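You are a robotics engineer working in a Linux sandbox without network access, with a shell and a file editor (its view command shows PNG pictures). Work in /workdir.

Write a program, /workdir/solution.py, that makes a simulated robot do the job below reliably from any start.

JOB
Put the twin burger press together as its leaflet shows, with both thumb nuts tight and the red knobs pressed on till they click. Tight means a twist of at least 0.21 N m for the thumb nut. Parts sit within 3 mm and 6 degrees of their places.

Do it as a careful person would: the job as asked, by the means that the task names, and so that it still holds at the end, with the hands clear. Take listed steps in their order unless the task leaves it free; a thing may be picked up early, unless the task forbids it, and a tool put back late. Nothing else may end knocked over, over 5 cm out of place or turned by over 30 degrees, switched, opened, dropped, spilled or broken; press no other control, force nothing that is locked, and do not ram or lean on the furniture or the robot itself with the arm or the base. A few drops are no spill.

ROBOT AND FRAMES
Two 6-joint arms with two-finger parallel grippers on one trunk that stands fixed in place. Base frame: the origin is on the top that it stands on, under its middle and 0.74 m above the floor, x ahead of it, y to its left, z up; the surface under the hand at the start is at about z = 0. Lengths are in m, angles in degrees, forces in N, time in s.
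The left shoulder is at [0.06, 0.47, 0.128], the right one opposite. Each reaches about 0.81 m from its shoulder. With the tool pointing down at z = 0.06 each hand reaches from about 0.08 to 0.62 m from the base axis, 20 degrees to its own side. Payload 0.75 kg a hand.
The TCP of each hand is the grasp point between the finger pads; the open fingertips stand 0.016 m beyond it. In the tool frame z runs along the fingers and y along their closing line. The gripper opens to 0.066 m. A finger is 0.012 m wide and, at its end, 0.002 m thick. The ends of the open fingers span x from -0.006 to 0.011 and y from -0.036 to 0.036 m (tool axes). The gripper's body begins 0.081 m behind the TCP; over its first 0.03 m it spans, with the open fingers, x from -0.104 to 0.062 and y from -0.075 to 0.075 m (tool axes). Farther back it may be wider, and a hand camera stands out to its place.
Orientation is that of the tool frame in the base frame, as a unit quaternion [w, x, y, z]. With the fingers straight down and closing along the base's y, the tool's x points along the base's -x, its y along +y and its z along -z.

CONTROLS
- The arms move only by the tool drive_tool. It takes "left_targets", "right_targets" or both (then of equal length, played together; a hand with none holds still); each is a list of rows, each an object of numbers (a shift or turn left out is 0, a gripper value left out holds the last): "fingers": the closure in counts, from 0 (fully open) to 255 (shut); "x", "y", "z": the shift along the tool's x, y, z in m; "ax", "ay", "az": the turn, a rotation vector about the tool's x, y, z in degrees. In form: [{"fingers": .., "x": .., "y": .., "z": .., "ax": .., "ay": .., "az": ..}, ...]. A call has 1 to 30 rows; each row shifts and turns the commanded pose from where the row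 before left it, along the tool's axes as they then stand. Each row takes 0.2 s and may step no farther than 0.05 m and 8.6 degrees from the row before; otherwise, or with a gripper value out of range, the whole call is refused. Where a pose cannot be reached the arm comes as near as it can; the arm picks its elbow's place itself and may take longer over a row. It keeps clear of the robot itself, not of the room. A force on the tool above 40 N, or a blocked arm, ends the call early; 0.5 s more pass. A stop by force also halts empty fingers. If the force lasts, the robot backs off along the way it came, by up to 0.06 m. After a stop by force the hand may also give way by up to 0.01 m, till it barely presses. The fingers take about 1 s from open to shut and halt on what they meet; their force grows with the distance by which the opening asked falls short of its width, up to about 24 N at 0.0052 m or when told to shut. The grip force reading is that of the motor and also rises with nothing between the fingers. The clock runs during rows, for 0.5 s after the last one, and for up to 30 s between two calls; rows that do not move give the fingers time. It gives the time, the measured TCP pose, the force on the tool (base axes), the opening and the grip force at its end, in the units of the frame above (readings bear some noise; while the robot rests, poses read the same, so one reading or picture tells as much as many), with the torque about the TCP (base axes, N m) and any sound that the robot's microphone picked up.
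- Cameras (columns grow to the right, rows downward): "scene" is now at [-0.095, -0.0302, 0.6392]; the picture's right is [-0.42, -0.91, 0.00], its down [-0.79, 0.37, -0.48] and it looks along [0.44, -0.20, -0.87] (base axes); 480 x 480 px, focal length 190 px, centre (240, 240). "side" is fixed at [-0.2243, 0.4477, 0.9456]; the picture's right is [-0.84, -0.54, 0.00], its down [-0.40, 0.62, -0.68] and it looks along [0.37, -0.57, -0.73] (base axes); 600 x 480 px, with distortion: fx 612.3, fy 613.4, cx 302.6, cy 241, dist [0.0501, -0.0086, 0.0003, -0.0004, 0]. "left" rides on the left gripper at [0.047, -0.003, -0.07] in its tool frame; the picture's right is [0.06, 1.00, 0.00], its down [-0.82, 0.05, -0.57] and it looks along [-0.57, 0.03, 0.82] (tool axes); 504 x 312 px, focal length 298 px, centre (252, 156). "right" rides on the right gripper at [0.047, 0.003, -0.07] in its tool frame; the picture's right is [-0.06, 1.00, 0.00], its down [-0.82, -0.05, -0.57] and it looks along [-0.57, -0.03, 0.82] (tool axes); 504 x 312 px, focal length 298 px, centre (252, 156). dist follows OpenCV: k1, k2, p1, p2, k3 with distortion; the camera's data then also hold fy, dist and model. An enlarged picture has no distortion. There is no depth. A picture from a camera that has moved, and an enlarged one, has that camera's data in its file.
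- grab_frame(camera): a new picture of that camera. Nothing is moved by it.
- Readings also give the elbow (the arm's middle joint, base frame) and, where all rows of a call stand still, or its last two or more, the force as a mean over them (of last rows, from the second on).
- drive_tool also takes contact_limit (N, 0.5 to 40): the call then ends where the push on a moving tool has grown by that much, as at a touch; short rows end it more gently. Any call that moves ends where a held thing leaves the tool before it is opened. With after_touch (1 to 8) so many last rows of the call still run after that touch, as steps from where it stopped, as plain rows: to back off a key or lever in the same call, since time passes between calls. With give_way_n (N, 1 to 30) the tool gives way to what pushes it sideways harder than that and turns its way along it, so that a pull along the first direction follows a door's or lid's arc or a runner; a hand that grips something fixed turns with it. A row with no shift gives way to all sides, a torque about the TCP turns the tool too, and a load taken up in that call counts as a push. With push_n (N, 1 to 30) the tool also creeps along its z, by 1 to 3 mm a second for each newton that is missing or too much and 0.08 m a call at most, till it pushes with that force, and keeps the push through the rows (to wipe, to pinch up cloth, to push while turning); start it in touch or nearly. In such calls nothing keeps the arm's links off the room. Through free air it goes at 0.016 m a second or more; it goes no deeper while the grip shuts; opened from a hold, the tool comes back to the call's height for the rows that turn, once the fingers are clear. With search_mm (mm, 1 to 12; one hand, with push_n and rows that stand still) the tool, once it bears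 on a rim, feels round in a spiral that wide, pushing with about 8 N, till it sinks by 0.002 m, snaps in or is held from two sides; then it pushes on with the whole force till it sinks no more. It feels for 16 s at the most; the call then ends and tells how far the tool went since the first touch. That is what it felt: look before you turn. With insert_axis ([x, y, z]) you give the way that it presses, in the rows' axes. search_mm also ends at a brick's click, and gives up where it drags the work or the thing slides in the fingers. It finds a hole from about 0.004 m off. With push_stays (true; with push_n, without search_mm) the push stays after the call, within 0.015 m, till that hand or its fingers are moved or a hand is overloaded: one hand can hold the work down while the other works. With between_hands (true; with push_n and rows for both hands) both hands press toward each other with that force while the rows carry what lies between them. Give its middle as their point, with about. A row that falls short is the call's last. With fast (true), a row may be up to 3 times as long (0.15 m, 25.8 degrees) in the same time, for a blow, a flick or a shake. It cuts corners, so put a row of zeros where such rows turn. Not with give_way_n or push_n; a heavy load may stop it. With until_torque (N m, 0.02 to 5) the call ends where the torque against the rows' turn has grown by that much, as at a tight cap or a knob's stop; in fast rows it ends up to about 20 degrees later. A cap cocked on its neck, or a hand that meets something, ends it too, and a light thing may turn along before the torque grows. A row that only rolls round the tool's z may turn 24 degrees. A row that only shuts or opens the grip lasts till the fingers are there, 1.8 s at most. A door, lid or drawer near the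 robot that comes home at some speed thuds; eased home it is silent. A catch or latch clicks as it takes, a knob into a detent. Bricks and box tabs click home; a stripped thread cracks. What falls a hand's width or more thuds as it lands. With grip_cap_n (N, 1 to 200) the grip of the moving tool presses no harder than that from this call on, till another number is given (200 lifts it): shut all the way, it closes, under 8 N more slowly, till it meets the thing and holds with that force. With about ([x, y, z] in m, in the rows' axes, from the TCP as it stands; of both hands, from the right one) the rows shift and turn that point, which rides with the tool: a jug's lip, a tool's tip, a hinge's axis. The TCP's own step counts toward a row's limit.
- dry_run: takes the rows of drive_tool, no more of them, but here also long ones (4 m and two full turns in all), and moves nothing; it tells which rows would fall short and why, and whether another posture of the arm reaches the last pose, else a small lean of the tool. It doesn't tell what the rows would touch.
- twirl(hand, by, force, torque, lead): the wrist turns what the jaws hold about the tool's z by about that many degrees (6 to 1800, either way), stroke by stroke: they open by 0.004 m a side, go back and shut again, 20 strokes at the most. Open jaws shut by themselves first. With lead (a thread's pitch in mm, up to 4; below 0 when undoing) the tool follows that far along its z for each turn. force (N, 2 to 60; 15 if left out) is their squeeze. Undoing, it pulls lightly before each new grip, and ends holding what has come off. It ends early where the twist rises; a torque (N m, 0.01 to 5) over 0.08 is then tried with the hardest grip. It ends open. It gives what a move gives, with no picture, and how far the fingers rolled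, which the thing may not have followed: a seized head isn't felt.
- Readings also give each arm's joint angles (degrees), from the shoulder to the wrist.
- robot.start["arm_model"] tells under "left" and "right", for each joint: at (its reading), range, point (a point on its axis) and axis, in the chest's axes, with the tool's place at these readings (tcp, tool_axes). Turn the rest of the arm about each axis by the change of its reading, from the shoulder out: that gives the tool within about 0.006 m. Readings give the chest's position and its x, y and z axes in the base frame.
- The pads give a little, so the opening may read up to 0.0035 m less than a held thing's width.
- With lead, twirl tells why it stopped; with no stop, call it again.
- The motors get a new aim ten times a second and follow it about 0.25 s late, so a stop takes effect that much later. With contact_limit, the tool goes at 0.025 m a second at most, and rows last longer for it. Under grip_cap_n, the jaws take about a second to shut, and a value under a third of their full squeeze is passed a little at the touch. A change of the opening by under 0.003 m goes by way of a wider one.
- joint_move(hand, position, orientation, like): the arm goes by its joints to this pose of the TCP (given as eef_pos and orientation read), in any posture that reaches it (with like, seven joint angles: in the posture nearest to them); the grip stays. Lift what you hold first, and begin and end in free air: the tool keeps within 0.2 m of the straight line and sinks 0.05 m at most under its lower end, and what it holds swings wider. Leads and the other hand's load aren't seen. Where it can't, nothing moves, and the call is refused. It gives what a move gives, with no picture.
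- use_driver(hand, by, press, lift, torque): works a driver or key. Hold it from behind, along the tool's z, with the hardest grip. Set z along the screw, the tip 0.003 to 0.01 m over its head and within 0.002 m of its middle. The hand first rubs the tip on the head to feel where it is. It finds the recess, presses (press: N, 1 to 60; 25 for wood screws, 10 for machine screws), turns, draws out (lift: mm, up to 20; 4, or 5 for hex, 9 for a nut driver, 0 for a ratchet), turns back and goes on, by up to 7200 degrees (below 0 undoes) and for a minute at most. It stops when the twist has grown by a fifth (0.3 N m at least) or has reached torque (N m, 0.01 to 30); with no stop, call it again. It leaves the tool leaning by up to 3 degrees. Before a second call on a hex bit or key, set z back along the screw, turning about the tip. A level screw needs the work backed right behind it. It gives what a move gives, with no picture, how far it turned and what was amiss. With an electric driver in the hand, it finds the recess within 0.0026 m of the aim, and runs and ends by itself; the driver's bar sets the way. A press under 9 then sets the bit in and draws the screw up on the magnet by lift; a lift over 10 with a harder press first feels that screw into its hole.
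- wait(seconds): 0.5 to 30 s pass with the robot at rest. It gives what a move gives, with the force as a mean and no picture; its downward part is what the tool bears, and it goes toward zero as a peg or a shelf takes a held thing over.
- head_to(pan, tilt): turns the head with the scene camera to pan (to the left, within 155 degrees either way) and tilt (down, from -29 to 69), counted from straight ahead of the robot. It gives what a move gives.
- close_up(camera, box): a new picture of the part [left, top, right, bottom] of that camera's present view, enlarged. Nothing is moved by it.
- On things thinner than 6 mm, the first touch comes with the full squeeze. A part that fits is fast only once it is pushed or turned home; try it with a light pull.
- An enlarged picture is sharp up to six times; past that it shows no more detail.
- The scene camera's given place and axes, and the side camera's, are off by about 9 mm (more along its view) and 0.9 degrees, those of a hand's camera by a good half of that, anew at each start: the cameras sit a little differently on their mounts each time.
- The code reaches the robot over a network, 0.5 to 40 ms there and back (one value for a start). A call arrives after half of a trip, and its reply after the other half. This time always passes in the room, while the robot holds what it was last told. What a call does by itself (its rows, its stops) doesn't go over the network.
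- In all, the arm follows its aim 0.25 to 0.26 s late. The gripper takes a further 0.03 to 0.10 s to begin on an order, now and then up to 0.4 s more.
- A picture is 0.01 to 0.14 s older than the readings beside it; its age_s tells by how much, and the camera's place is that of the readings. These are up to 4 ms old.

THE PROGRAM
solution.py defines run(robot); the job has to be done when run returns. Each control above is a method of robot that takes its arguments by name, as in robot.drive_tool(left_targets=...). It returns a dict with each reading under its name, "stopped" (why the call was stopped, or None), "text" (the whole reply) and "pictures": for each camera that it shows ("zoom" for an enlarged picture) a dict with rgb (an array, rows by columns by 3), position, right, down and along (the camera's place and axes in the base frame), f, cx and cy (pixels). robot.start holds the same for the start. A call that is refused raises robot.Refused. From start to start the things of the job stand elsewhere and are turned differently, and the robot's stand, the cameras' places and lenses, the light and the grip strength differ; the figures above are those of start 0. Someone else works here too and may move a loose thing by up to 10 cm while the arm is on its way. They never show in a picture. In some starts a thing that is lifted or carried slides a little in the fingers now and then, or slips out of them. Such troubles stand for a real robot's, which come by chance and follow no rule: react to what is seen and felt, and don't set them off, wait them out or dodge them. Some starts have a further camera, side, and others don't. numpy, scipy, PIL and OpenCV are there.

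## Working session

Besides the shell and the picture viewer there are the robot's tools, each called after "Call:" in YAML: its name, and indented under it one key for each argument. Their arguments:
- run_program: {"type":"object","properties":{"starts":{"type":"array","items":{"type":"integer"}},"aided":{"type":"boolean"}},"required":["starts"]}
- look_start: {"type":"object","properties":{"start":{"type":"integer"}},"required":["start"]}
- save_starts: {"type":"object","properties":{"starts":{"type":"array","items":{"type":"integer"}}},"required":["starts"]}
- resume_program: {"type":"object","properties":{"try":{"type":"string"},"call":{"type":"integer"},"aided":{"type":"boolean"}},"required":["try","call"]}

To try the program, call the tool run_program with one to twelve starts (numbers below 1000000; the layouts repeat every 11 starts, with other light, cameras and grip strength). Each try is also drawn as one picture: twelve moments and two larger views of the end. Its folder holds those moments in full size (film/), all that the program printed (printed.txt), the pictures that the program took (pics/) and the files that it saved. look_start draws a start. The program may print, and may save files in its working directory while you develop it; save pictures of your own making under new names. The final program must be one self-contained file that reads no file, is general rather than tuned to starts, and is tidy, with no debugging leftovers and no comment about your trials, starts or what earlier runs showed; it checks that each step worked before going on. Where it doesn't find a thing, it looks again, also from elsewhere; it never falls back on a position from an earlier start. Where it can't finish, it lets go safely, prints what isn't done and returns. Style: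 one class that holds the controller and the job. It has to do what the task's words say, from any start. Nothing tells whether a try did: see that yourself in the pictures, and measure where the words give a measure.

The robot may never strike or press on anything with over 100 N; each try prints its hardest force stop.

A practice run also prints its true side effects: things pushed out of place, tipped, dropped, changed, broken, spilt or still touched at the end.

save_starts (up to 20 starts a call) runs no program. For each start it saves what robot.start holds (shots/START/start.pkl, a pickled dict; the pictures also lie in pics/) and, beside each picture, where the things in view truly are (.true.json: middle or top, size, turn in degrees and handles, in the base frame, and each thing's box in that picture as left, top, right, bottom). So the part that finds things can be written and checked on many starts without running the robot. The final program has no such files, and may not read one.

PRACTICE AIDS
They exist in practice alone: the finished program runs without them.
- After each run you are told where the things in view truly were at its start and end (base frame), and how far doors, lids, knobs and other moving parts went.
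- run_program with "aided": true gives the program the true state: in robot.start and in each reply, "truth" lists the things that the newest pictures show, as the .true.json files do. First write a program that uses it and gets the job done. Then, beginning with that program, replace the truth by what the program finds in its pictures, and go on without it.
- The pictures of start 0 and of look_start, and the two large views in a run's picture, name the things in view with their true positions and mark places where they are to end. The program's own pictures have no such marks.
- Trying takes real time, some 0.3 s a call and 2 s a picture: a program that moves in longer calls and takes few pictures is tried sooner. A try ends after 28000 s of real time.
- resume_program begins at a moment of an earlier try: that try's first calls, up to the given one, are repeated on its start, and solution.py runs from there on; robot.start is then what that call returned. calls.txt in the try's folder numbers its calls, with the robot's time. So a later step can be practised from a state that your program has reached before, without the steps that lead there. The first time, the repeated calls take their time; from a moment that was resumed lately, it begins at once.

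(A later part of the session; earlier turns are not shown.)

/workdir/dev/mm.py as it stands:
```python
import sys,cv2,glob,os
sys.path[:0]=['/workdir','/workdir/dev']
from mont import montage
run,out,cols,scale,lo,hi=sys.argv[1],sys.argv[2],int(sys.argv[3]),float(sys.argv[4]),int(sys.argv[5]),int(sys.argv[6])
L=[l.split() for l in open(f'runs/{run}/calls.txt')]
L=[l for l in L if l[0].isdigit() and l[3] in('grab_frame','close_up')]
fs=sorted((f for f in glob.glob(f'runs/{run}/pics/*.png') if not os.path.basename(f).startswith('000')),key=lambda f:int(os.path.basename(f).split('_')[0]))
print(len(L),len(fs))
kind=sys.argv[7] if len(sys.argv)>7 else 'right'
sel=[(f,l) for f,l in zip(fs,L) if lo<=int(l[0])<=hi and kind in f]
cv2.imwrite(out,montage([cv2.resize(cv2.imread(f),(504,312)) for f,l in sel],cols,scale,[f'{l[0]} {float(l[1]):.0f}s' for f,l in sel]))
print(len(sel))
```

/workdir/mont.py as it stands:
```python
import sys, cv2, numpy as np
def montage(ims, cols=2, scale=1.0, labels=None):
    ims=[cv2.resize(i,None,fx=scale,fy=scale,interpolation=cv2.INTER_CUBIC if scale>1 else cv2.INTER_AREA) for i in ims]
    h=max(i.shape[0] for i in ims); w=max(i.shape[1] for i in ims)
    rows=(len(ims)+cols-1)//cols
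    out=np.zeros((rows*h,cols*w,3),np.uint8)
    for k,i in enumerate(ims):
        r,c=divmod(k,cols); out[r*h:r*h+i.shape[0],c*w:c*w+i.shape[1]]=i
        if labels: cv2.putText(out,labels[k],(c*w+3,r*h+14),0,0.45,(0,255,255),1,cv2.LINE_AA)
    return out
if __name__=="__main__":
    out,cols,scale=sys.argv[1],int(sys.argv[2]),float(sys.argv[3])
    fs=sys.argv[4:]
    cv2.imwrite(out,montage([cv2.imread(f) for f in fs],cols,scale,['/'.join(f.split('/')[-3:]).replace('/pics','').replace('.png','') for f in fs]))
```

Call:
run_program:
  starts: [122,123,124,125,126,127,128,129,130,131]

```text
start 122: the program ran to its end; ended at 1007 s after 827 calls; force stops 0; side effects: none; picture: runs/071_start122/film.png
truly, at the start (base frame, m): press base middle [0.26, -0.176, 0.051], turned -92.0 degrees; press bridge middle [0.058, -0.16, 0.005], turned 148.0 degrees; mould ring middle [0.278, 0.097, 0.016], turned 138.0 degrees; mould disc middle [0.385, 0.095, 0.005], turned -8.0 degrees; press plunger middle [0.173, -0.36, 0.047], turned 40.0 degrees; mould ring middle [0.397, -0.037, 0.016], turned 97.0 degrees; mould disc middle [0.191, 0.076, 0.005], turned -98.0 degrees; press plunger middle [0.231, -0.479, 0.047], turned -174.0 degrees; thumb nut middle [0.047, -0.338, 0.008], turned -101.0 degrees; push knob middle [0.301, -0.332, 0.013], turned -109.0 degrees; thumb nut middle [0.347, -0.194, 0.008], turned 27.0 degrees; push knob middle [0.352, -0.465, 0.013], turned 35.0 degrees; mustard jar middle [0.29, 0.565, 0.053], turned -93.0 degrees; pump stand middle [0.283, 0.41, 0.02], turned -90.0 degrees; sauce pump leaflet middle [0.599, 0.41, 0.133], turned -90.0 degrees; pump barrel middle [0.369, 0.265, 0.067], turned 90.0 degrees
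truly, at the end (base frame, m): press base middle [0.256, -0.176, 0.051], turned -92.0 degrees; press bridge middle [0.256, -0.177, 0.085], turned 88.0 degrees; mould ring middle [0.258, -0.141, 0.033], turned 127.0 degrees; mould disc middle [0.257, -0.141, 0.022], turned -87.0 degrees; press plunger middle [0.258, -0.14, 0.074], turned 128.0 degrees; mould ring middle [0.255, -0.212, 0.033], turned 97.0 degrees; mould disc middle [0.256, -0.213, 0.022], turned -103.0 degrees; press plunger middle [0.256, -0.212, 0.074], turned -103.0 degrees; thumb nut middle [0.253, -0.264, 0.097], turned -142.0 degrees; push knob middle [0.258, -0.14, 0.125], turned -171.0 degrees; thumb nut middle [0.259, -0.088, 0.097], turned -170.0 degrees; push knob middle [0.256, -0.212, 0.125], turned 106.0 degrees; mustard jar middle [0.29, 0.565, 0.053], turned -93.0 degrees; pump stand middle [0.283, 0.41, 0.02], turned -90.0 degrees; sauce pump leaflet middle [0.599, 0.41, 0.133], turned -90.0 degrees; pump barrel middle [0.369, 0.265, 0.067], turned 90.0 degrees
The press is put together.

start 123: the program ran to its end; ended at 1095 s after 991 calls; force stops 5, the hardest at 45 N; side effects: none; picture: runs/071_start123/film.png
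truly, at the start (base frame, m): press base middle [0.34, -0.202, 0.051], turned 96.0 degrees; press bridge middle [0.037, -0.3, 0.005], turned 86.0 degrees; mould ring middle [0.149, -0.043, 0.016], turned -151.0 degrees; mould disc middle [0.224, -0.186, 0.005], turned -105.0 degrees; press plunger middle [0.16, -0.573, 0.047], turned -58.0 degrees; mould ring middle [0.22, 0.054, 0.016], turned -176.0 degrees; mould disc middle [0.394, 0.007, 0.005], turned -170.0 degrees; press plunger middle [0.165, -0.402, 0.047], turned 108.0 degrees; thumb nut middle [0.486, -0.439, 0.008], turned -6.0 degrees; push knob middle [0.2, -0.334, 0.013], turned -147.0 degrees; thumb nut middle [0.39, -0.478, 0.008], turned -165.0 degrees; push knob middle [0.326, -0.507, 0.013], turned 119.0 degrees; pump stand middle [0.333, 0.36, 0.02], turned -90.0 degrees; pump barrel middle [0.419, 0.215, 0.067], turned 90.0 degrees; pump barrel middle [0.371, 0.215, 0.067], turned 90.0 degrees; drip pan middle [0.216, 0.36, 0.008], turned -92.0 degrees
truly, at the end (base frame, m): press base middle [0.339, -0.202, 0.051], turned 96.0 degrees; press bridge middle [0.339, -0.203, 0.085], turned 96.0 degrees; mould ring middle [0.342, -0.239, 0.033], turned -174.0 degrees; mould disc middle [0.342, -0.239, 0.022], turned -73.0 degrees; press plunger middle [0.342, -0.238, 0.074], turned 47.0 degrees; mould ring middle [0.336, -0.167, 0.033], turned 70.0 degrees; mould disc middle [0.336, -0.167, 0.022], turned 66.0 degrees; press plunger middle [0.336, -0.167, 0.074], turned 25.0 degrees; thumb nut middle [0.33, -0.115, 0.097], turned -98.0 degrees; push knob middle [0.336, -0.167, 0.125], turned 101.0 degrees; thumb nut middle [0.348, -0.29, 0.097], turned -107.0 degrees; push knob middle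 [0.342, -0.238, 0.125], turned -155.0 degrees; pump stand middle [0.333, 0.36, 0.02], turned -90.0 degrees; pump barrel middle [0.419, 0.215, 0.067], turned 90.0 degrees; pump barrel middle [0.371, 0.215, 0.067], turned 90.0 degrees; drip pan middle [0.216, 0.36, 0.008], turned -92.0 degrees
Setback with a plunger: the arm stopped: stopped in row 5 (right hand): the force on the tool passed its limit at 40 N (the readings are from after the stop); the commanded pose is now the measured one.
Setback with a plunger: the arm stopped: stopped in row 4 (right hand): the force on the tool passed its limit at 45 N (the readings are from after the stop); the commanded pose is now the measured one.
Setback with a plunger: the arm stopped: stopped in row 8 (right hand): the force on the tool passed its limit at 40 N (the readings are from after the stop); the commanded pose is now the measured one.
Setback with a plunger: the arm stopped: stopped in row 7 (right hand): the force on the tool passed its limit at 40 N (the readings are from after the stop); the commanded pose is now the measured one.
Setback with a plunger: the arm stopped: stopped in row 8 (right hand): the force on the tool passed its limit at 40 N (the readings are from after the stop); the commanded pose is now the measured one.
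The press is put together.

start 124: the program ran to its end; ended at 1006 s after 803 calls; force stops 0; side effects: none; picture: runs/071_start124/film.png
truly, at the start (base frame, m): press base middle [0.239, -0.25, 0.051], turned -85.0 degrees; press bridge middle [0.316, 0.026, 0.005], turned -33.0 degrees; mould ring middle [0.359, -0.244, 0.016], turned -102.0 degrees; mould disc middle [0.095, 0.016, 0.005], turned 113.0 degrees; press plunger middle [0.268, -0.455, 0.047], turned 170.0 degrees; mould ring middle [0.082, -0.3, 0.016], turned 158.0 degrees; mould disc middle [0.087, -0.132, 0.005], turned 146.0 degrees; press plunger middle [0.375, -0.145, 0.047], turned 161.0 degrees; thumb nut middle [0.184, -0.514, 0.008], turned 81.0 degrees; push knob middle [0.335, -0.368, 0.013], turned -174.0 degrees; thumb nut middle [0.304, -0.531, 0.008], turned 118.0 degrees; push knob middle [0.37, -0.449, 0.013], turned 3.0 degrees; mustard jar middle [0.29, 0.565, 0.053], turned -93.0 degrees; pump stand middle [0.283, 0.41, 0.02], turned -90.0 degrees; sauce pump leaflet middle [0.599, 0.41, 0.133], turned -90.0 degrees; pump barrel middle [0.369, 0.265, 0.067], turned 90.0 degrees
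truly, at the end (base frame, m): press base middle [0.239, -0.25, 0.051], turned -85.0 degrees; press bridge middle [0.239, -0.251, 0.085], turned -85.0 degrees; mould ring middle [0.236, -0.214, 0.033], turned 172.0 degrees; mould disc middle [0.236, -0.215, 0.022], turned 9.0 degrees; press plunger middle [0.243, -0.286, 0.074], turned -145.0 degrees; mould ring middle [0.242, -0.285, 0.033], turned 143.0 degrees; mould disc middle [0.241, -0.286, 0.022], turned 27.0 degrees; press plunger middle [0.237, -0.214, 0.074], turned 58.0 degrees; thumb nut middle [0.231, -0.162, 0.097], turned 50.0 degrees; push knob middle [0.237, -0.214, 0.125], turned 102.0 degrees; thumb nut middle [0.246, -0.338, 0.097], turned 69.0 degrees; push knob middle [0.243, -0.286, 0.125], turned 59.0 degrees; mustard jar middle [0.29, 0.565, 0.053], turned -93.0 degrees; pump stand middle [0.283, 0.41, 0.02], turned -90.0 degrees; sauce pump leaflet middle [0.599, 0.41, 0.133], turned -90.0 degrees; pump barrel middle [0.369, 0.265, 0.067], turned 90.0 degrees
Setback with a plunger: the plunger is not where it was.
The press is put together.

start 125: the program ran to its end; ended at 1126 s after 900 calls; force stops 0; side effects: none; picture: runs/071_start125/film.png
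truly, at the start (base frame, m): press base middle [0.192, -0.173, 0.051], turned -17.0 degrees; press bridge middle [0.398, -0.017, 0.005], turned -87.0 degrees; mould ring middle [0.356, -0.303, 0.016], turned 26.0 degrees; mould disc middle [0.32, 0.099, 0.005], turned 172.0 degrees; press plunger middle [0.212, -0.021, 0.047], turned -147.0 degrees; mould ring middle [0.328, 0.001, 0.016], turned -100.0 degrees; mould disc middle [0.22, 0.095, 0.005], turned 48.0 degrees; press plunger middle [0.107, -0.301, 0.047], turned -123.0 degrees; thumb nut middle [0.005, -0.355, 0.008], turned -100.0 degrees; push knob middle [0.495, -0.429, 0.013], turned -101.0 degrees; thumb nut middle [0.323, -0.485, 0.008], turned -39.0 degrees; push knob middle [0.198, -0.426, 0.013], turned -134.0 degrees; pump spout middle [0.309, 0.178, 0.011], turned -90.0 degrees; valve ball middle [0.217, 0.217, 0.019], turned 90.0 degrees; pump plunger middle [0.275, 0.265, 0.061], turned 90.0 degrees; pump plunger middle [0.323, 0.265, 0.061], turned 90.0 degrees
truly, at the end (base frame, m): press base middle [0.191, -0.177, 0.051], turned -18.0 degrees; press bridge middle [0.192, -0.176, 0.085], turned 162.0 degrees; mould ring middle [0.226, -0.187, 0.033], turned 117.0 degrees; mould disc middle [0.158, -0.165, 0.022], turned 142.0 degrees; press plunger middle [0.227, -0.186, 0.074], turned -75.0 degrees; mould ring middle [0.157, -0.165, 0.033], turned -139.0 degrees; mould disc middle [0.226, -0.187, 0.022], turned 100.0 degrees; press plunger middle [0.157, -0.164, 0.074], turned -31.0 degrees; thumb nut middle [0.107, -0.15, 0.097], turned 77.0 degrees; push knob middle [0.227, -0.186, 0.125], turned 121.0 degrees; thumb nut middle [0.275, -0.203, 0.097], turned 75.0 degrees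; push knob middle [0.157, -0.164, 0.125], turned -162.0 degrees; pump stand middle [0.333, 0.41, 0.02], turned -90.0 degrees; drip pan middle [0.216, 0.41, 0.008], turned -92.0 degrees; pump barrel middle [0.371, 0.265, 0.067], turned 90.0 degrees; pump plunger middle [0.275, 0.265, 0.061], turned 90.0 degrees
The press is put together.

start 126: the program ran to its end; ended at 953 s after 774 calls; force stops 0; side effects: none; picture: runs/071_start126/film.png
truly, at the start (base frame, m): press base middle [0.223, -0.216, 0.051], turned -5.0 degrees; press bridge middle [0.408, -0.284, 0.005], turned -75.0 degrees; mould ring middle [0.074, -0.094, 0.016], turned 93.0 degrees; mould disc middle [0.195, 0.071, 0.005], turned 80.0 degrees; press plunger middle [0.148, -0.379, 0.047], turned -83.0 degrees; mould ring middle [0.24, -0.064, 0.016], turned -153.0 degrees; mould disc middle [0.396, -0.114, 0.005], turned 85.0 degrees; press plunger middle [0.387, -0.47, 0.047], turned 87.0 degrees; thumb nut middle [0.234, -0.309, 0.008], turned 92.0 degrees; push knob middle [0.195, -0.507, 0.013], turned -141.0 degrees; thumb nut middle [0.255, -0.419, 0.008], turned 137.0 degrees; push knob middle [0.405, -0.585, 0.013], turned -40.0 degrees; mustard jar middle [0.34, 0.515, 0.053], turned -93.0 degrees; pump stand middle [0.333, 0.36, 0.02], turned -90.0 degrees; ketchup jar middle [0.24, 0.515, 0.053], turned -86.0 degrees; pump barrel middle [0.419, 0.215, 0.067], turned 90.0 degrees
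truly, at the end (base frame, m): press base middle [0.223, -0.219, 0.051], turned -7.0 degrees; press bridge middle [0.222, -0.219, 0.085], turned 173.0 degrees; mould ring middle [0.187, -0.214, 0.033], turned 104.0 degrees; mould disc middle [0.258, -0.223, 0.022], turned 123.0 degrees; press plunger middle [0.187, -0.214, 0.074], turned -111.0 degrees; mould ring middle [0.259, -0.223, 0.033], turned -91.0 degrees; mould disc middle [0.188, -0.214, 0.022], turned 84.0 degrees; press plunger middle [0.258, -0.223, 0.074], turned -122.0 degrees; thumb nut middle [0.135, -0.208, 0.097], turned 120.0 degrees; push knob middle [0.187, -0.214, 0.125], turned -111.0 degrees; thumb nut middle [0.31, -0.229, 0.097], turned -102.0 degrees; push knob middle [0.258, -0.223, 0.125], turned -8.0 degrees; pump stand middle [0.333, 0.36, 0.02], turned -90.0 degrees; pump barrel middle [0.419, 0.215, 0.067], turned 90.0 degrees; pump barrel middle [0.371, 0.215, 0.067], turned 90.0 degrees; drip pan middle [0.216, 0.36, 0.008], turned -92.0 degrees
The press is put together.

start 127: the program ran to its end; ended at 1398 s after 1091 calls; force stops 0; side effects: none; picture: runs/071_start127/film.png
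truly, at the start (base frame, m): press base middle [0.303, -0.265, 0.051], turned -93.0 degrees; press bridge middle [0.212, -0.268, 0.005], turned -89.0 degrees; mould ring middle [0.319, -0.104, 0.016], turned 90.0 degrees; mould disc middle [0.289, -0.005, 0.005], turned 26.0 degrees; press plunger middle [0.311, -0.502, 0.047], turned 116.0 degrees; mould ring middle [0.101, -0.288, 0.016], turned 144.0 degrees; mould disc middle [0.15, 0.115, 0.005], turned -43.0 degrees; press plunger middle [0.158, -0.548, 0.047], turned -123.0 degrees; thumb nut middle [0.401, -0.219, 0.008], turned -122.0 degrees; push knob middle [0.399, -0.364, 0.013], turned 172.0 degrees; thumb nut middle [0.361, -0.42, 0.008], turned -23.0 degrees; push knob middle [0.499, -0.457, 0.013], turned 34.0 degrees; pump spout middle [0.309, 0.128, 0.011], turned -90.0 degrees; pump plunger middle [0.275, 0.215, 0.061], turned 90.0 degrees; valve ball middle [0.217, 0.167, 0.019], turned 90.0 degrees; pump plunger middle [0.323, 0.215, 0.061], turned 90.0 degrees
truly, at the end (base frame, m): press base middle [0.298, -0.266, 0.051], turned -95.0 degrees; press bridge middle [0.299, -0.267, 0.085], turned -95.0 degrees; mould ring middle [0.296, -0.303, 0.033], turned 86.0 degrees; mould disc middle [0.296, -0.302, 0.022], turned 5.0 degrees; press plunger middle [0.303, -0.23, 0.074], turned 52.0 degrees; mould ring middle [0.302, -0.231, 0.033], turned 11.0 degrees; mould disc middle [0.302, -0.231, 0.022], turned 122.0 degrees; press plunger middle [0.297, -0.302, 0.074], turned -14.0 degrees; thumb nut middle [0.306, -0.178, 0.097], turned 97.0 degrees; push knob middle [0.303, -0.23, 0.125], turned 77.0 degrees; thumb nut middle [0.291, -0.354, 0.097], turned -45.0 degrees; push knob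 middle [0.297, -0.302, 0.125], turned 100.0 degrees; pump stand middle [0.333, 0.36, 0.02], turned -90.0 degrees; drip pan middle [0.216, 0.36, 0.008], turned -92.0 degrees; pump barrel middle [0.371, 0.215, 0.067], turned 90.0 degrees; pump plunger middle [0.323, 0.215, 0.061], turned 90.0 degrees
Setback with a bridge: the bridge does not go in.
Setback with a bridge: the bridge does not go in.
Setback with a nut: the nut is not where it was.
The press is put together.

start 128: the program ran to its end; ended at 926 s after 764 calls; force stops 0; side effects: none; picture: runs/071_start128/film.png
truly, at the start (base frame, m): press base middle [0.306, -0.248, 0.051], turned -95.0 degrees; press bridge middle [0.203, -0.233, 0.005], turned -88.0 degrees; mould ring middle [0.071, -0.191, 0.016], turned 72.0 degrees; mould disc middle [0.234, -0.063, 0.005], turned 45.0 degrees; press plunger middle [0.517, -0.5, 0.047], turned 49.0 degrees; mould ring middle [0.415, -0.185, 0.016], turned -125.0 degrees; mould disc middle [0.358, 0.071, 0.005], turned 88.0 degrees; press plunger middle [0.421, -0.475, 0.047], turned 48.0 degrees; thumb nut middle [0.219, -0.429, 0.008], turned 157.0 degrees; push knob middle [0.415, -0.279, 0.013], turned 158.0 degrees; thumb nut middle [0.43, -0.342, 0.008], turned -112.0 degrees; push knob middle [0.248, -0.572, 0.013], turned -147.0 degrees; mustard jar middle [0.34, 0.515, 0.053], turned -93.0 degrees; pump stand middle [0.333, 0.36, 0.02], turned -90.0 degrees; ketchup jar middle [0.24, 0.515, 0.053], turned -86.0 degrees; pump barrel middle [0.419, 0.215, 0.067], turned 90.0 degrees
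truly, at the end (base frame, m): press base middle [0.304, -0.248, 0.051], turned -95.0 degrees; press bridge middle [0.305, -0.249, 0.085], turned -95.0 degrees; mould ring middle [0.308, -0.213, 0.033], turned -74.0 degrees; mould disc middle [0.302, -0.285, 0.022], turned 78.0 degrees; press plunger middle [0.302, -0.284, 0.074], turned 120.0 degrees; mould ring middle [0.301, -0.285, 0.033], turned -122.0 degrees; mould disc middle [0.308, -0.214, 0.022], turned -20.0 degrees; press plunger middle [0.308, -0.212, 0.074], turned -29.0 degrees; thumb nut middle [0.297, -0.336, 0.097], turned -130.0 degrees; push knob middle [0.308, -0.212, 0.125], turned 48.0 degrees; thumb nut middle [0.312, -0.161, 0.097], turned 92.0 degrees; push knob middle [0.302, -0.284, 0.126], turned -144.0 degrees; mustard jar middle [0.34, 0.515, 0.053], turned -93.0 degrees; pump stand middle [0.333, 0.36, 0.02], turned -90.0 degrees; ketchup jar middle [0.24, 0.515, 0.053], turned -86.0 degrees; pump barrel middle [0.419, 0.215, 0.067], turned 90.0 degrees
The press is put together.

start 129: the program ran to its end; ended at 1004 s after 815 calls; force stops 0; side effects: none; picture: runs/071_start129/film.png
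truly, at the start (base frame, m): press base middle [0.211, -0.104, 0.051], turned 1.0 degrees; press bridge middle [0.085, -0.288, 0.005], turned 87.0 degrees; mould ring middle [0.39, -0.023, 0.016], turned -26.0 degrees; mould disc middle [0.432, -0.178, 0.005], turned 141.0 degrees; press plunger middle [0.312, -0.355, 0.047], turned 84.0 degrees; mould ring middle [0.437, -0.334, 0.016], turned 105.0 degrees; mould disc middle [0.297, 0.008, 0.005], turned 84.0 degrees; press plunger middle [0.23, -0.541, 0.047], turned -53.0 degrees; thumb nut middle [0.457, -0.443, 0.008], turned -173.0 degrees; push knob middle [0.184, -0.352, 0.013], turned 67.0 degrees; thumb nut middle [0.201, -0.442, 0.008], turned 54.0 degrees; push knob middle [0.3, -0.28, 0.013], turned -126.0 degrees; mustard jar middle [0.34, 0.515, 0.053], turned -93.0 degrees; pump stand middle [0.333, 0.36, 0.02], turned -90.0 degrees; ketchup jar middle [0.24, 0.515, 0.053], turned -86.0 degrees; pump barrel middle [0.419, 0.215, 0.067], turned 90.0 degrees
truly, at the end (base frame, m): press base middle [0.211, -0.106, 0.051], turned 1.0 degrees; press bridge middle [0.212, -0.106, 0.085], turned 0.0 degrees; mould ring middle [0.175, -0.106, 0.033], turned -36.0 degrees; mould disc middle [0.247, -0.105, 0.022], turned -28.0 degrees; press plunger middle [0.176, -0.106, 0.074], turned 85.0 degrees; mould ring middle [0.247, -0.105, 0.033], turned -134.0 degrees; mould disc middle [0.175, -0.106, 0.022], turned 44.0 degrees; press plunger middle [0.248, -0.106, 0.074], turned 126.0 degrees; thumb nut middle [0.299, -0.105, 0.097], turned -12.0 degrees; push knob middle [0.248, -0.106, 0.125], turned -134.0 degrees; thumb nut middle [0.123, -0.107, 0.097], turned 1.0 degrees; push knob middle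 [0.176, -0.106, 0.125], turned -147.0 degrees; mustard jar middle [0.34, 0.515, 0.053], turned -93.0 degrees; pump stand middle [0.333, 0.36, 0.02], turned -90.0 degrees; ketchup jar middle [0.24, 0.515, 0.053], turned -86.0 degrees; pump barrel middle [0.419, 0.215, 0.067], turned 90.0 degrees
The press is put together.

start 130: the program ran to its end; ended at 1108 s after 884 calls; force stops 0; side effects: none; picture: runs/071_start130/film.png
truly, at the start (base frame, m): press base middle [0.333, -0.275, 0.051], turned -86.0 degrees; press bridge middle [0.093, -0.167, 0.005], turned 143.0 degrees; mould ring middle [0.515, 0.013, 0.016], turned 21.0 degrees; mould disc middle [0.311, 0.075, 0.005], turned -96.0 degrees; press plunger middle [0.224, -0.427, 0.047], turned 34.0 degrees; mould ring middle [0.288, -0.062, 0.016], turned 100.0 degrees; mould disc middle [0.125, -0.038, 0.005], turned -168.0 degrees; press plunger middle [0.392, -0.506, 0.047], turned 88.0 degrees; thumb nut middle [0.266, -0.514, 0.008], turned 14.0 degrees; push knob middle [0.158, -0.295, 0.013], turned -99.0 degrees; thumb nut middle [0.244, -0.353, 0.008], turned -115.0 degrees; push knob middle [0.378, -0.429, 0.013], turned -95.0 degrees; mustard jar middle [0.34, 0.565, 0.053], turned -93.0 degrees; pump stand middle [0.332, 0.41, 0.02], turned -90.0 degrees; pump barrel middle [0.419, 0.265, 0.067], turned 90.0 degrees; pump barrel middle [0.371, 0.265, 0.067], turned 90.0 degrees
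truly, at the end (base frame, m): press base middle [0.332, -0.275, 0.051], turned -85.0 degrees; press bridge middle [0.331, -0.275, 0.085], turned 95.0 degrees; mould ring middle [0.329, -0.239, 0.033], turned -45.0 degrees; mould disc middle [0.33, -0.239, 0.022], turned 96.0 degrees; press plunger middle [0.329, -0.239, 0.074], turned -29.0 degrees; mould ring middle [0.335, -0.311, 0.033], turned 95.0 degrees; mould disc middle [0.335, -0.311, 0.022], turned -166.0 degrees; press plunger middle [0.335, -0.311, 0.074], turned 123.0 degrees; thumb nut middle [0.339, -0.363, 0.097], turned 17.0 degrees; push knob middle [0.329, -0.239, 0.125], turned 136.0 degrees; thumb nut middle [0.324, -0.187, 0.097], turned -13.0 degrees; push knob middle [0.335, -0.311, 0.125], turned 0.0 degrees; mustard jar middle [0.34, 0.565, 0.053], turned -93.0 degrees; pump stand middle [0.332, 0.41, 0.02], turned -90.0 degrees; pump barrel middle [0.419, 0.265, 0.067], turned 90.0 degrees; pump barrel middle [0.371, 0.265, 0.067], turned 90.0 degrees
The press is put together.

start 131: the program ran to its end; ended at 1072 s after 868 calls; force stops 0; side effects: none; picture: runs/071_start131/film.png
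truly, at the start (base frame, m): press base middle [0.252, -0.171, 0.051], turned -92.0 degrees; press bridge middle [0.147, -0.105, 0.005], turned 84.0 degrees; mould ring middle [0.355, -0.075, 0.016], turned -170.0 degrees; mould disc middle [0.092, 0.12, 0.005], turned 26.0 degrees; press plunger middle [0.195, -0.537, 0.047], turned 153.0 degrees; mould ring middle [0.37, -0.266, 0.016], turned -102.0 degrees; mould disc middle [0.059, -0.254, 0.005], turned 1.0 degrees; press plunger middle [0.379, -0.415, 0.047], turned -69.0 degrees; thumb nut middle [0.207, -0.35, 0.008], turned 175.0 degrees; push knob middle [0.357, -0.524, 0.013], turned -105.0 degrees; thumb nut middle [0.19, -0.454, 0.008], turned -88.0 degrees; push knob middle [0.459, -0.457, 0.013], turned 162.0 degrees; mustard jar middle [0.29, 0.565, 0.053], turned -93.0 degrees; sauce pump leaflet middle [0.599, 0.41, 0.133], turned -90.0 degrees; pump stand middle [0.283, 0.41, 0.02], turned -90.0 degrees; pump barrel middle [0.369, 0.265, 0.067], turned 90.0 degrees
truly, at the end (base frame, m): press base middle [0.248, -0.172, 0.051], turned -92.0 degrees; press bridge middle [0.248, -0.171, 0.085], turned 87.0 degrees; mould ring middle [0.25, -0.135, 0.033], turned 86.0 degrees; mould disc middle [0.25, -0.135, 0.022], turned -26.0 degrees; press plunger middle [0.247, -0.207, 0.074], turned -119.0 degrees; mould ring middle [0.247, -0.207, 0.033], turned -85.0 degrees; mould disc middle [0.247, -0.207, 0.022], turned -18.0 degrees; press plunger middle [0.25, -0.134, 0.074], turned -153.0 degrees; thumb nut middle [0.252, -0.084, 0.097], turned 78.0 degrees; push knob middle [0.247, -0.207, 0.125], turned -102.0 degrees; thumb nut middle [0.245, -0.26, 0.097], turned -29.0 degrees; push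 knob middle [0.25, -0.134, 0.125], turned 89.0 degrees; mustard jar middle [0.29, 0.565, 0.053], turned -93.0 degrees; sauce pump leaflet middle [0.599, 0.41, 0.133], turned -90.0 degrees; pump stand middle [0.283, 0.41, 0.02], turned -90.0 degrees; pump barrel middle [0.369, 0.265, 0.067], turned 90.0 degrees
The press is put together.
```

```bash
cd /workdir; cmp solution.py keep_v8.py && echo same; for r in 128 129; do echo == $r; awk '{t=$2-p; p=$2; printf "%s:%s(%.1f) ", $1, substr($4,1,2), t}' runs/071_start$r/calls.txt | tr ' ' '\n' | tail -n 92 | tr '\n' ' '; echo; done; ls runs/071_start128; python3 dev/mm.py 071_start123 m1.png 7 0.4 215 480
```

```text
same
== 128
673:dr(2.5) 674:gr(0.0) 675:cl(0.0) 676:dr(1.3) 677:dr(1.5) 678:dr(1.3) 679:dr(1.7) 680:dr(1.7) 681:dr(1.8) 682:dr(1.3) 683:dr(1.9) 684:gr(0.0) 685:cl(0.0) 686:dr(0.1) 687:dr(6.8) 688:dr(0.9) 689:gr(0.0) 690:cl(0.1) 691:cl(0.0) 692:dr(2.3) 693:gr(0.0) 694:cl(0.0) 695:cl(0.1) 696:dr(2.1) 697:dr(1.5) 698:dr(1.3) 699:dr(1.6) 700:dr(1.5) 701:dr(1.3) 702:gr(0.0) 703:cl(0.0) 704:cl(0.1) 705:dr(3.3) 706:dr(1.1) 707:dr(1.1) 708:dr(2.6) 709:dr(1.7) 710:gr(0.0) 711:cl(0.0) 712:dr(1.6) 713:dr(0.1) 714:dr(6.6) 715:dr(3.5) 716:gr(0.1) 717:cl(0.0) 718:cl(0.1) 719:dr(2.7) 720:gr(0.0) 721:cl(0.1) 722:dr(1.2) 723:dr(1.5) 724:dr(1.1) 725:dr(1.1) 726:dr(1.7) 727:dr(1.8) 728:dr(1.5) 729:dr(1.3) 730:dr(1.9) 731:gr(0.0) 732:cl(0.1) 733:dr(0.1) 734:dr(4.5) 735:gr(0.0) 736:cl(0.1) 737:cl(0.0) 738:dr(2.2) 739:gr(0.0) 740:cl(0.0) 741:cl(0.0) 742:dr(2.1) 743:dr(1.5) 744:dr(1.2) 745:dr(1.1) 746:dr(1.1) 747:dr(1.1) 748:dr(1.5) 749:dr(1.6) 750:dr(1.5) 751:gr(0.0) 752:cl(0.0) 753:dr(3.2) 754:dr(1.1) 755:dr(1.1) 756:dr(2.6) 757:dr(1.7) 758:gr(0.0) 759:cl(0.0) 760:dr(1.6) 761:dr(1.1) 762:dr(1.6) 763:dr(1.1) 764:dr(3.4) 
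== 129
724:cl(0.0) 725:dr(1.4) 726:dr(1.5) 727:dr(1.8) 728:dr(1.7) 729:dr(1.5) 730:dr(1.3) 731:dr(2.0) 732:gr(0.0) 733:cl(0.0) 734:dr(0.1) 735:dr(4.0) 736:gr(0.0) 737:cl(0.0) 738:cl(0.0) 739:dr(2.1) 740:gr(0.1) 741:cl(0.0) 742:cl(0.0) 743:dr(2.1) 744:dr(1.6) 745:dr(1.1) 746:dr(1.1) 747:dr(1.5) 748:dr(1.5) 749:dr(1.4) 750:dr(1.3) 751:gr(0.0) 752:cl(0.0) 753:cl(0.0) 754:dr(3.3) 755:dr(1.2) 756:dr(2.3) 757:dr(2.2) 758:dr(1.7) 759:dr(1.3) 760:gr(0.0) 761:cl(0.0) 762:dr(1.4) 763:dr(0.1) 764:dr(4.0) 765:gr(0.1) 766:cl(0.0) 767:cl(0.1) 768:dr(2.7) 769:gr(0.0) 770:cl(0.1) 771:dr(1.2) 772:dr(1.5) 773:dr(1.1) 774:dr(1.1) 775:dr(1.7) 776:dr(1.8) 777:dr(1.7) 778:dr(1.3) 779:dr(1.9) 780:gr(0.0) 781:cl(0.0) 782:dr(0.2) 783:dr(6.7) 784:dr(1.7) 785:gr(0.0) 786:cl(0.1) 787:cl(0.0) 788:dr(2.1) 789:gr(0.0) 790:cl(0.1) 791:cl(0.0) 792:dr(2.1) 793:dr(1.5) 794:dr(1.6) 795:dr(1.5) 796:dr(1.3) 797:dr(1.3) 798:gr(0.0) 799:cl(0.1) 800:cl(0.0) 801:dr(3.3) 802:dr(1.1) 803:dr(2.4) 804:dr(2.3) 805:dr(1.8) 806:dr(1.3) 807:gr(0.0) 808:cl(0.0) 809:dr(1.6) 810:dr(1.1) 811:dr(1.5) 812:dr(1.1) 813:dr(6.6) 814:dr(1.3) 815:jo(0.8) 
calls.txt
film
film.png
pics
printed.txt
solution.py
265 265
22
```

View /workdir/m1.png

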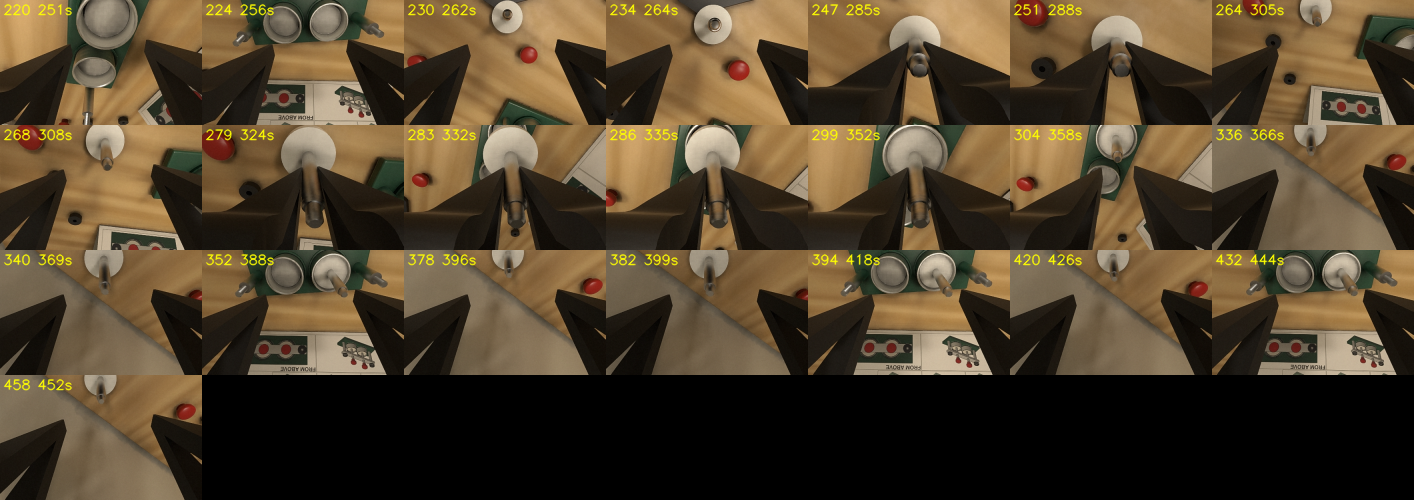

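View /workdir/runs/071_start128/film.png

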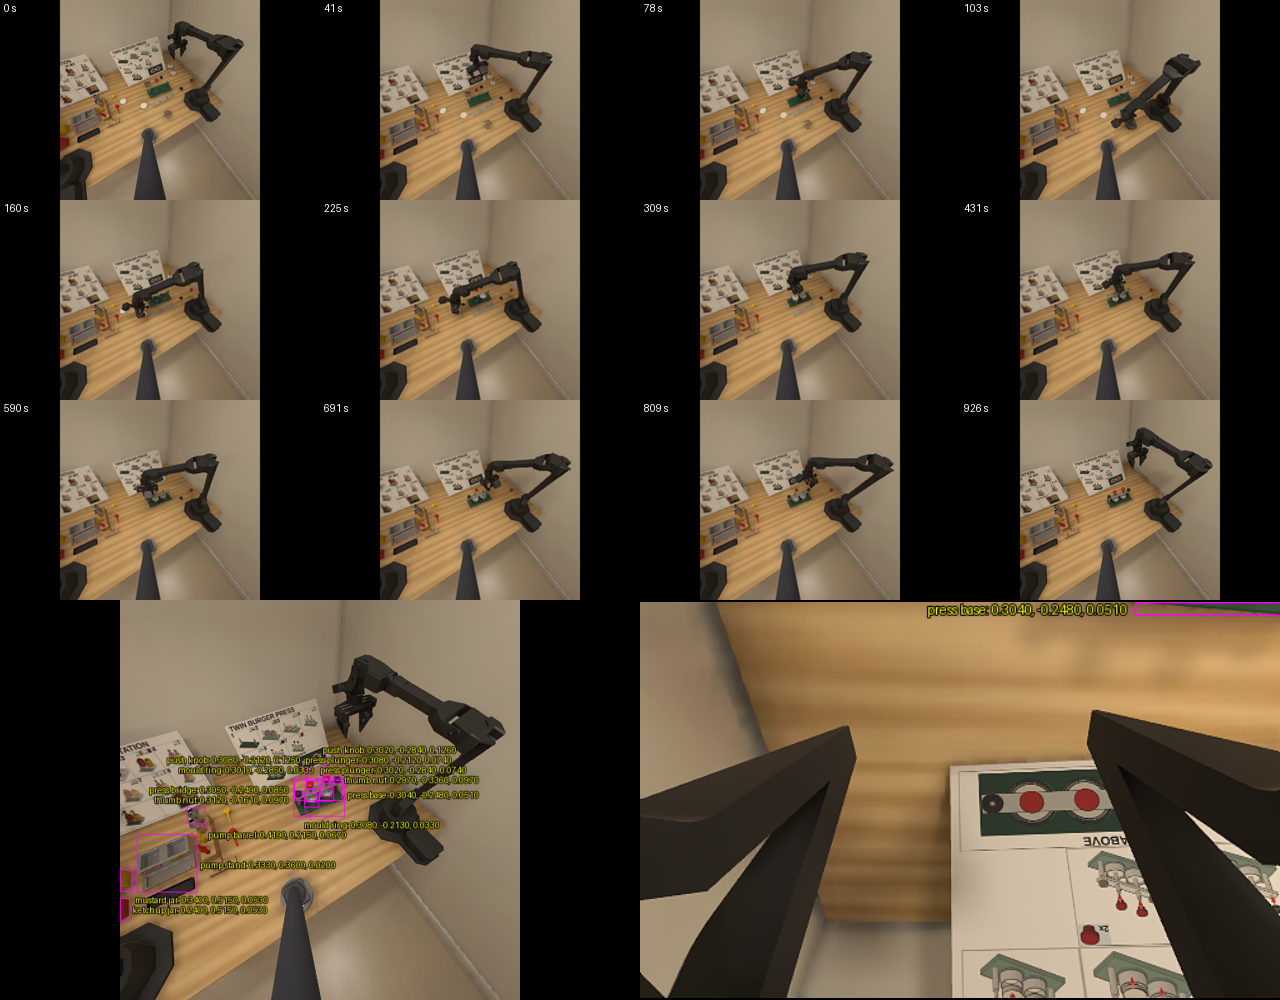

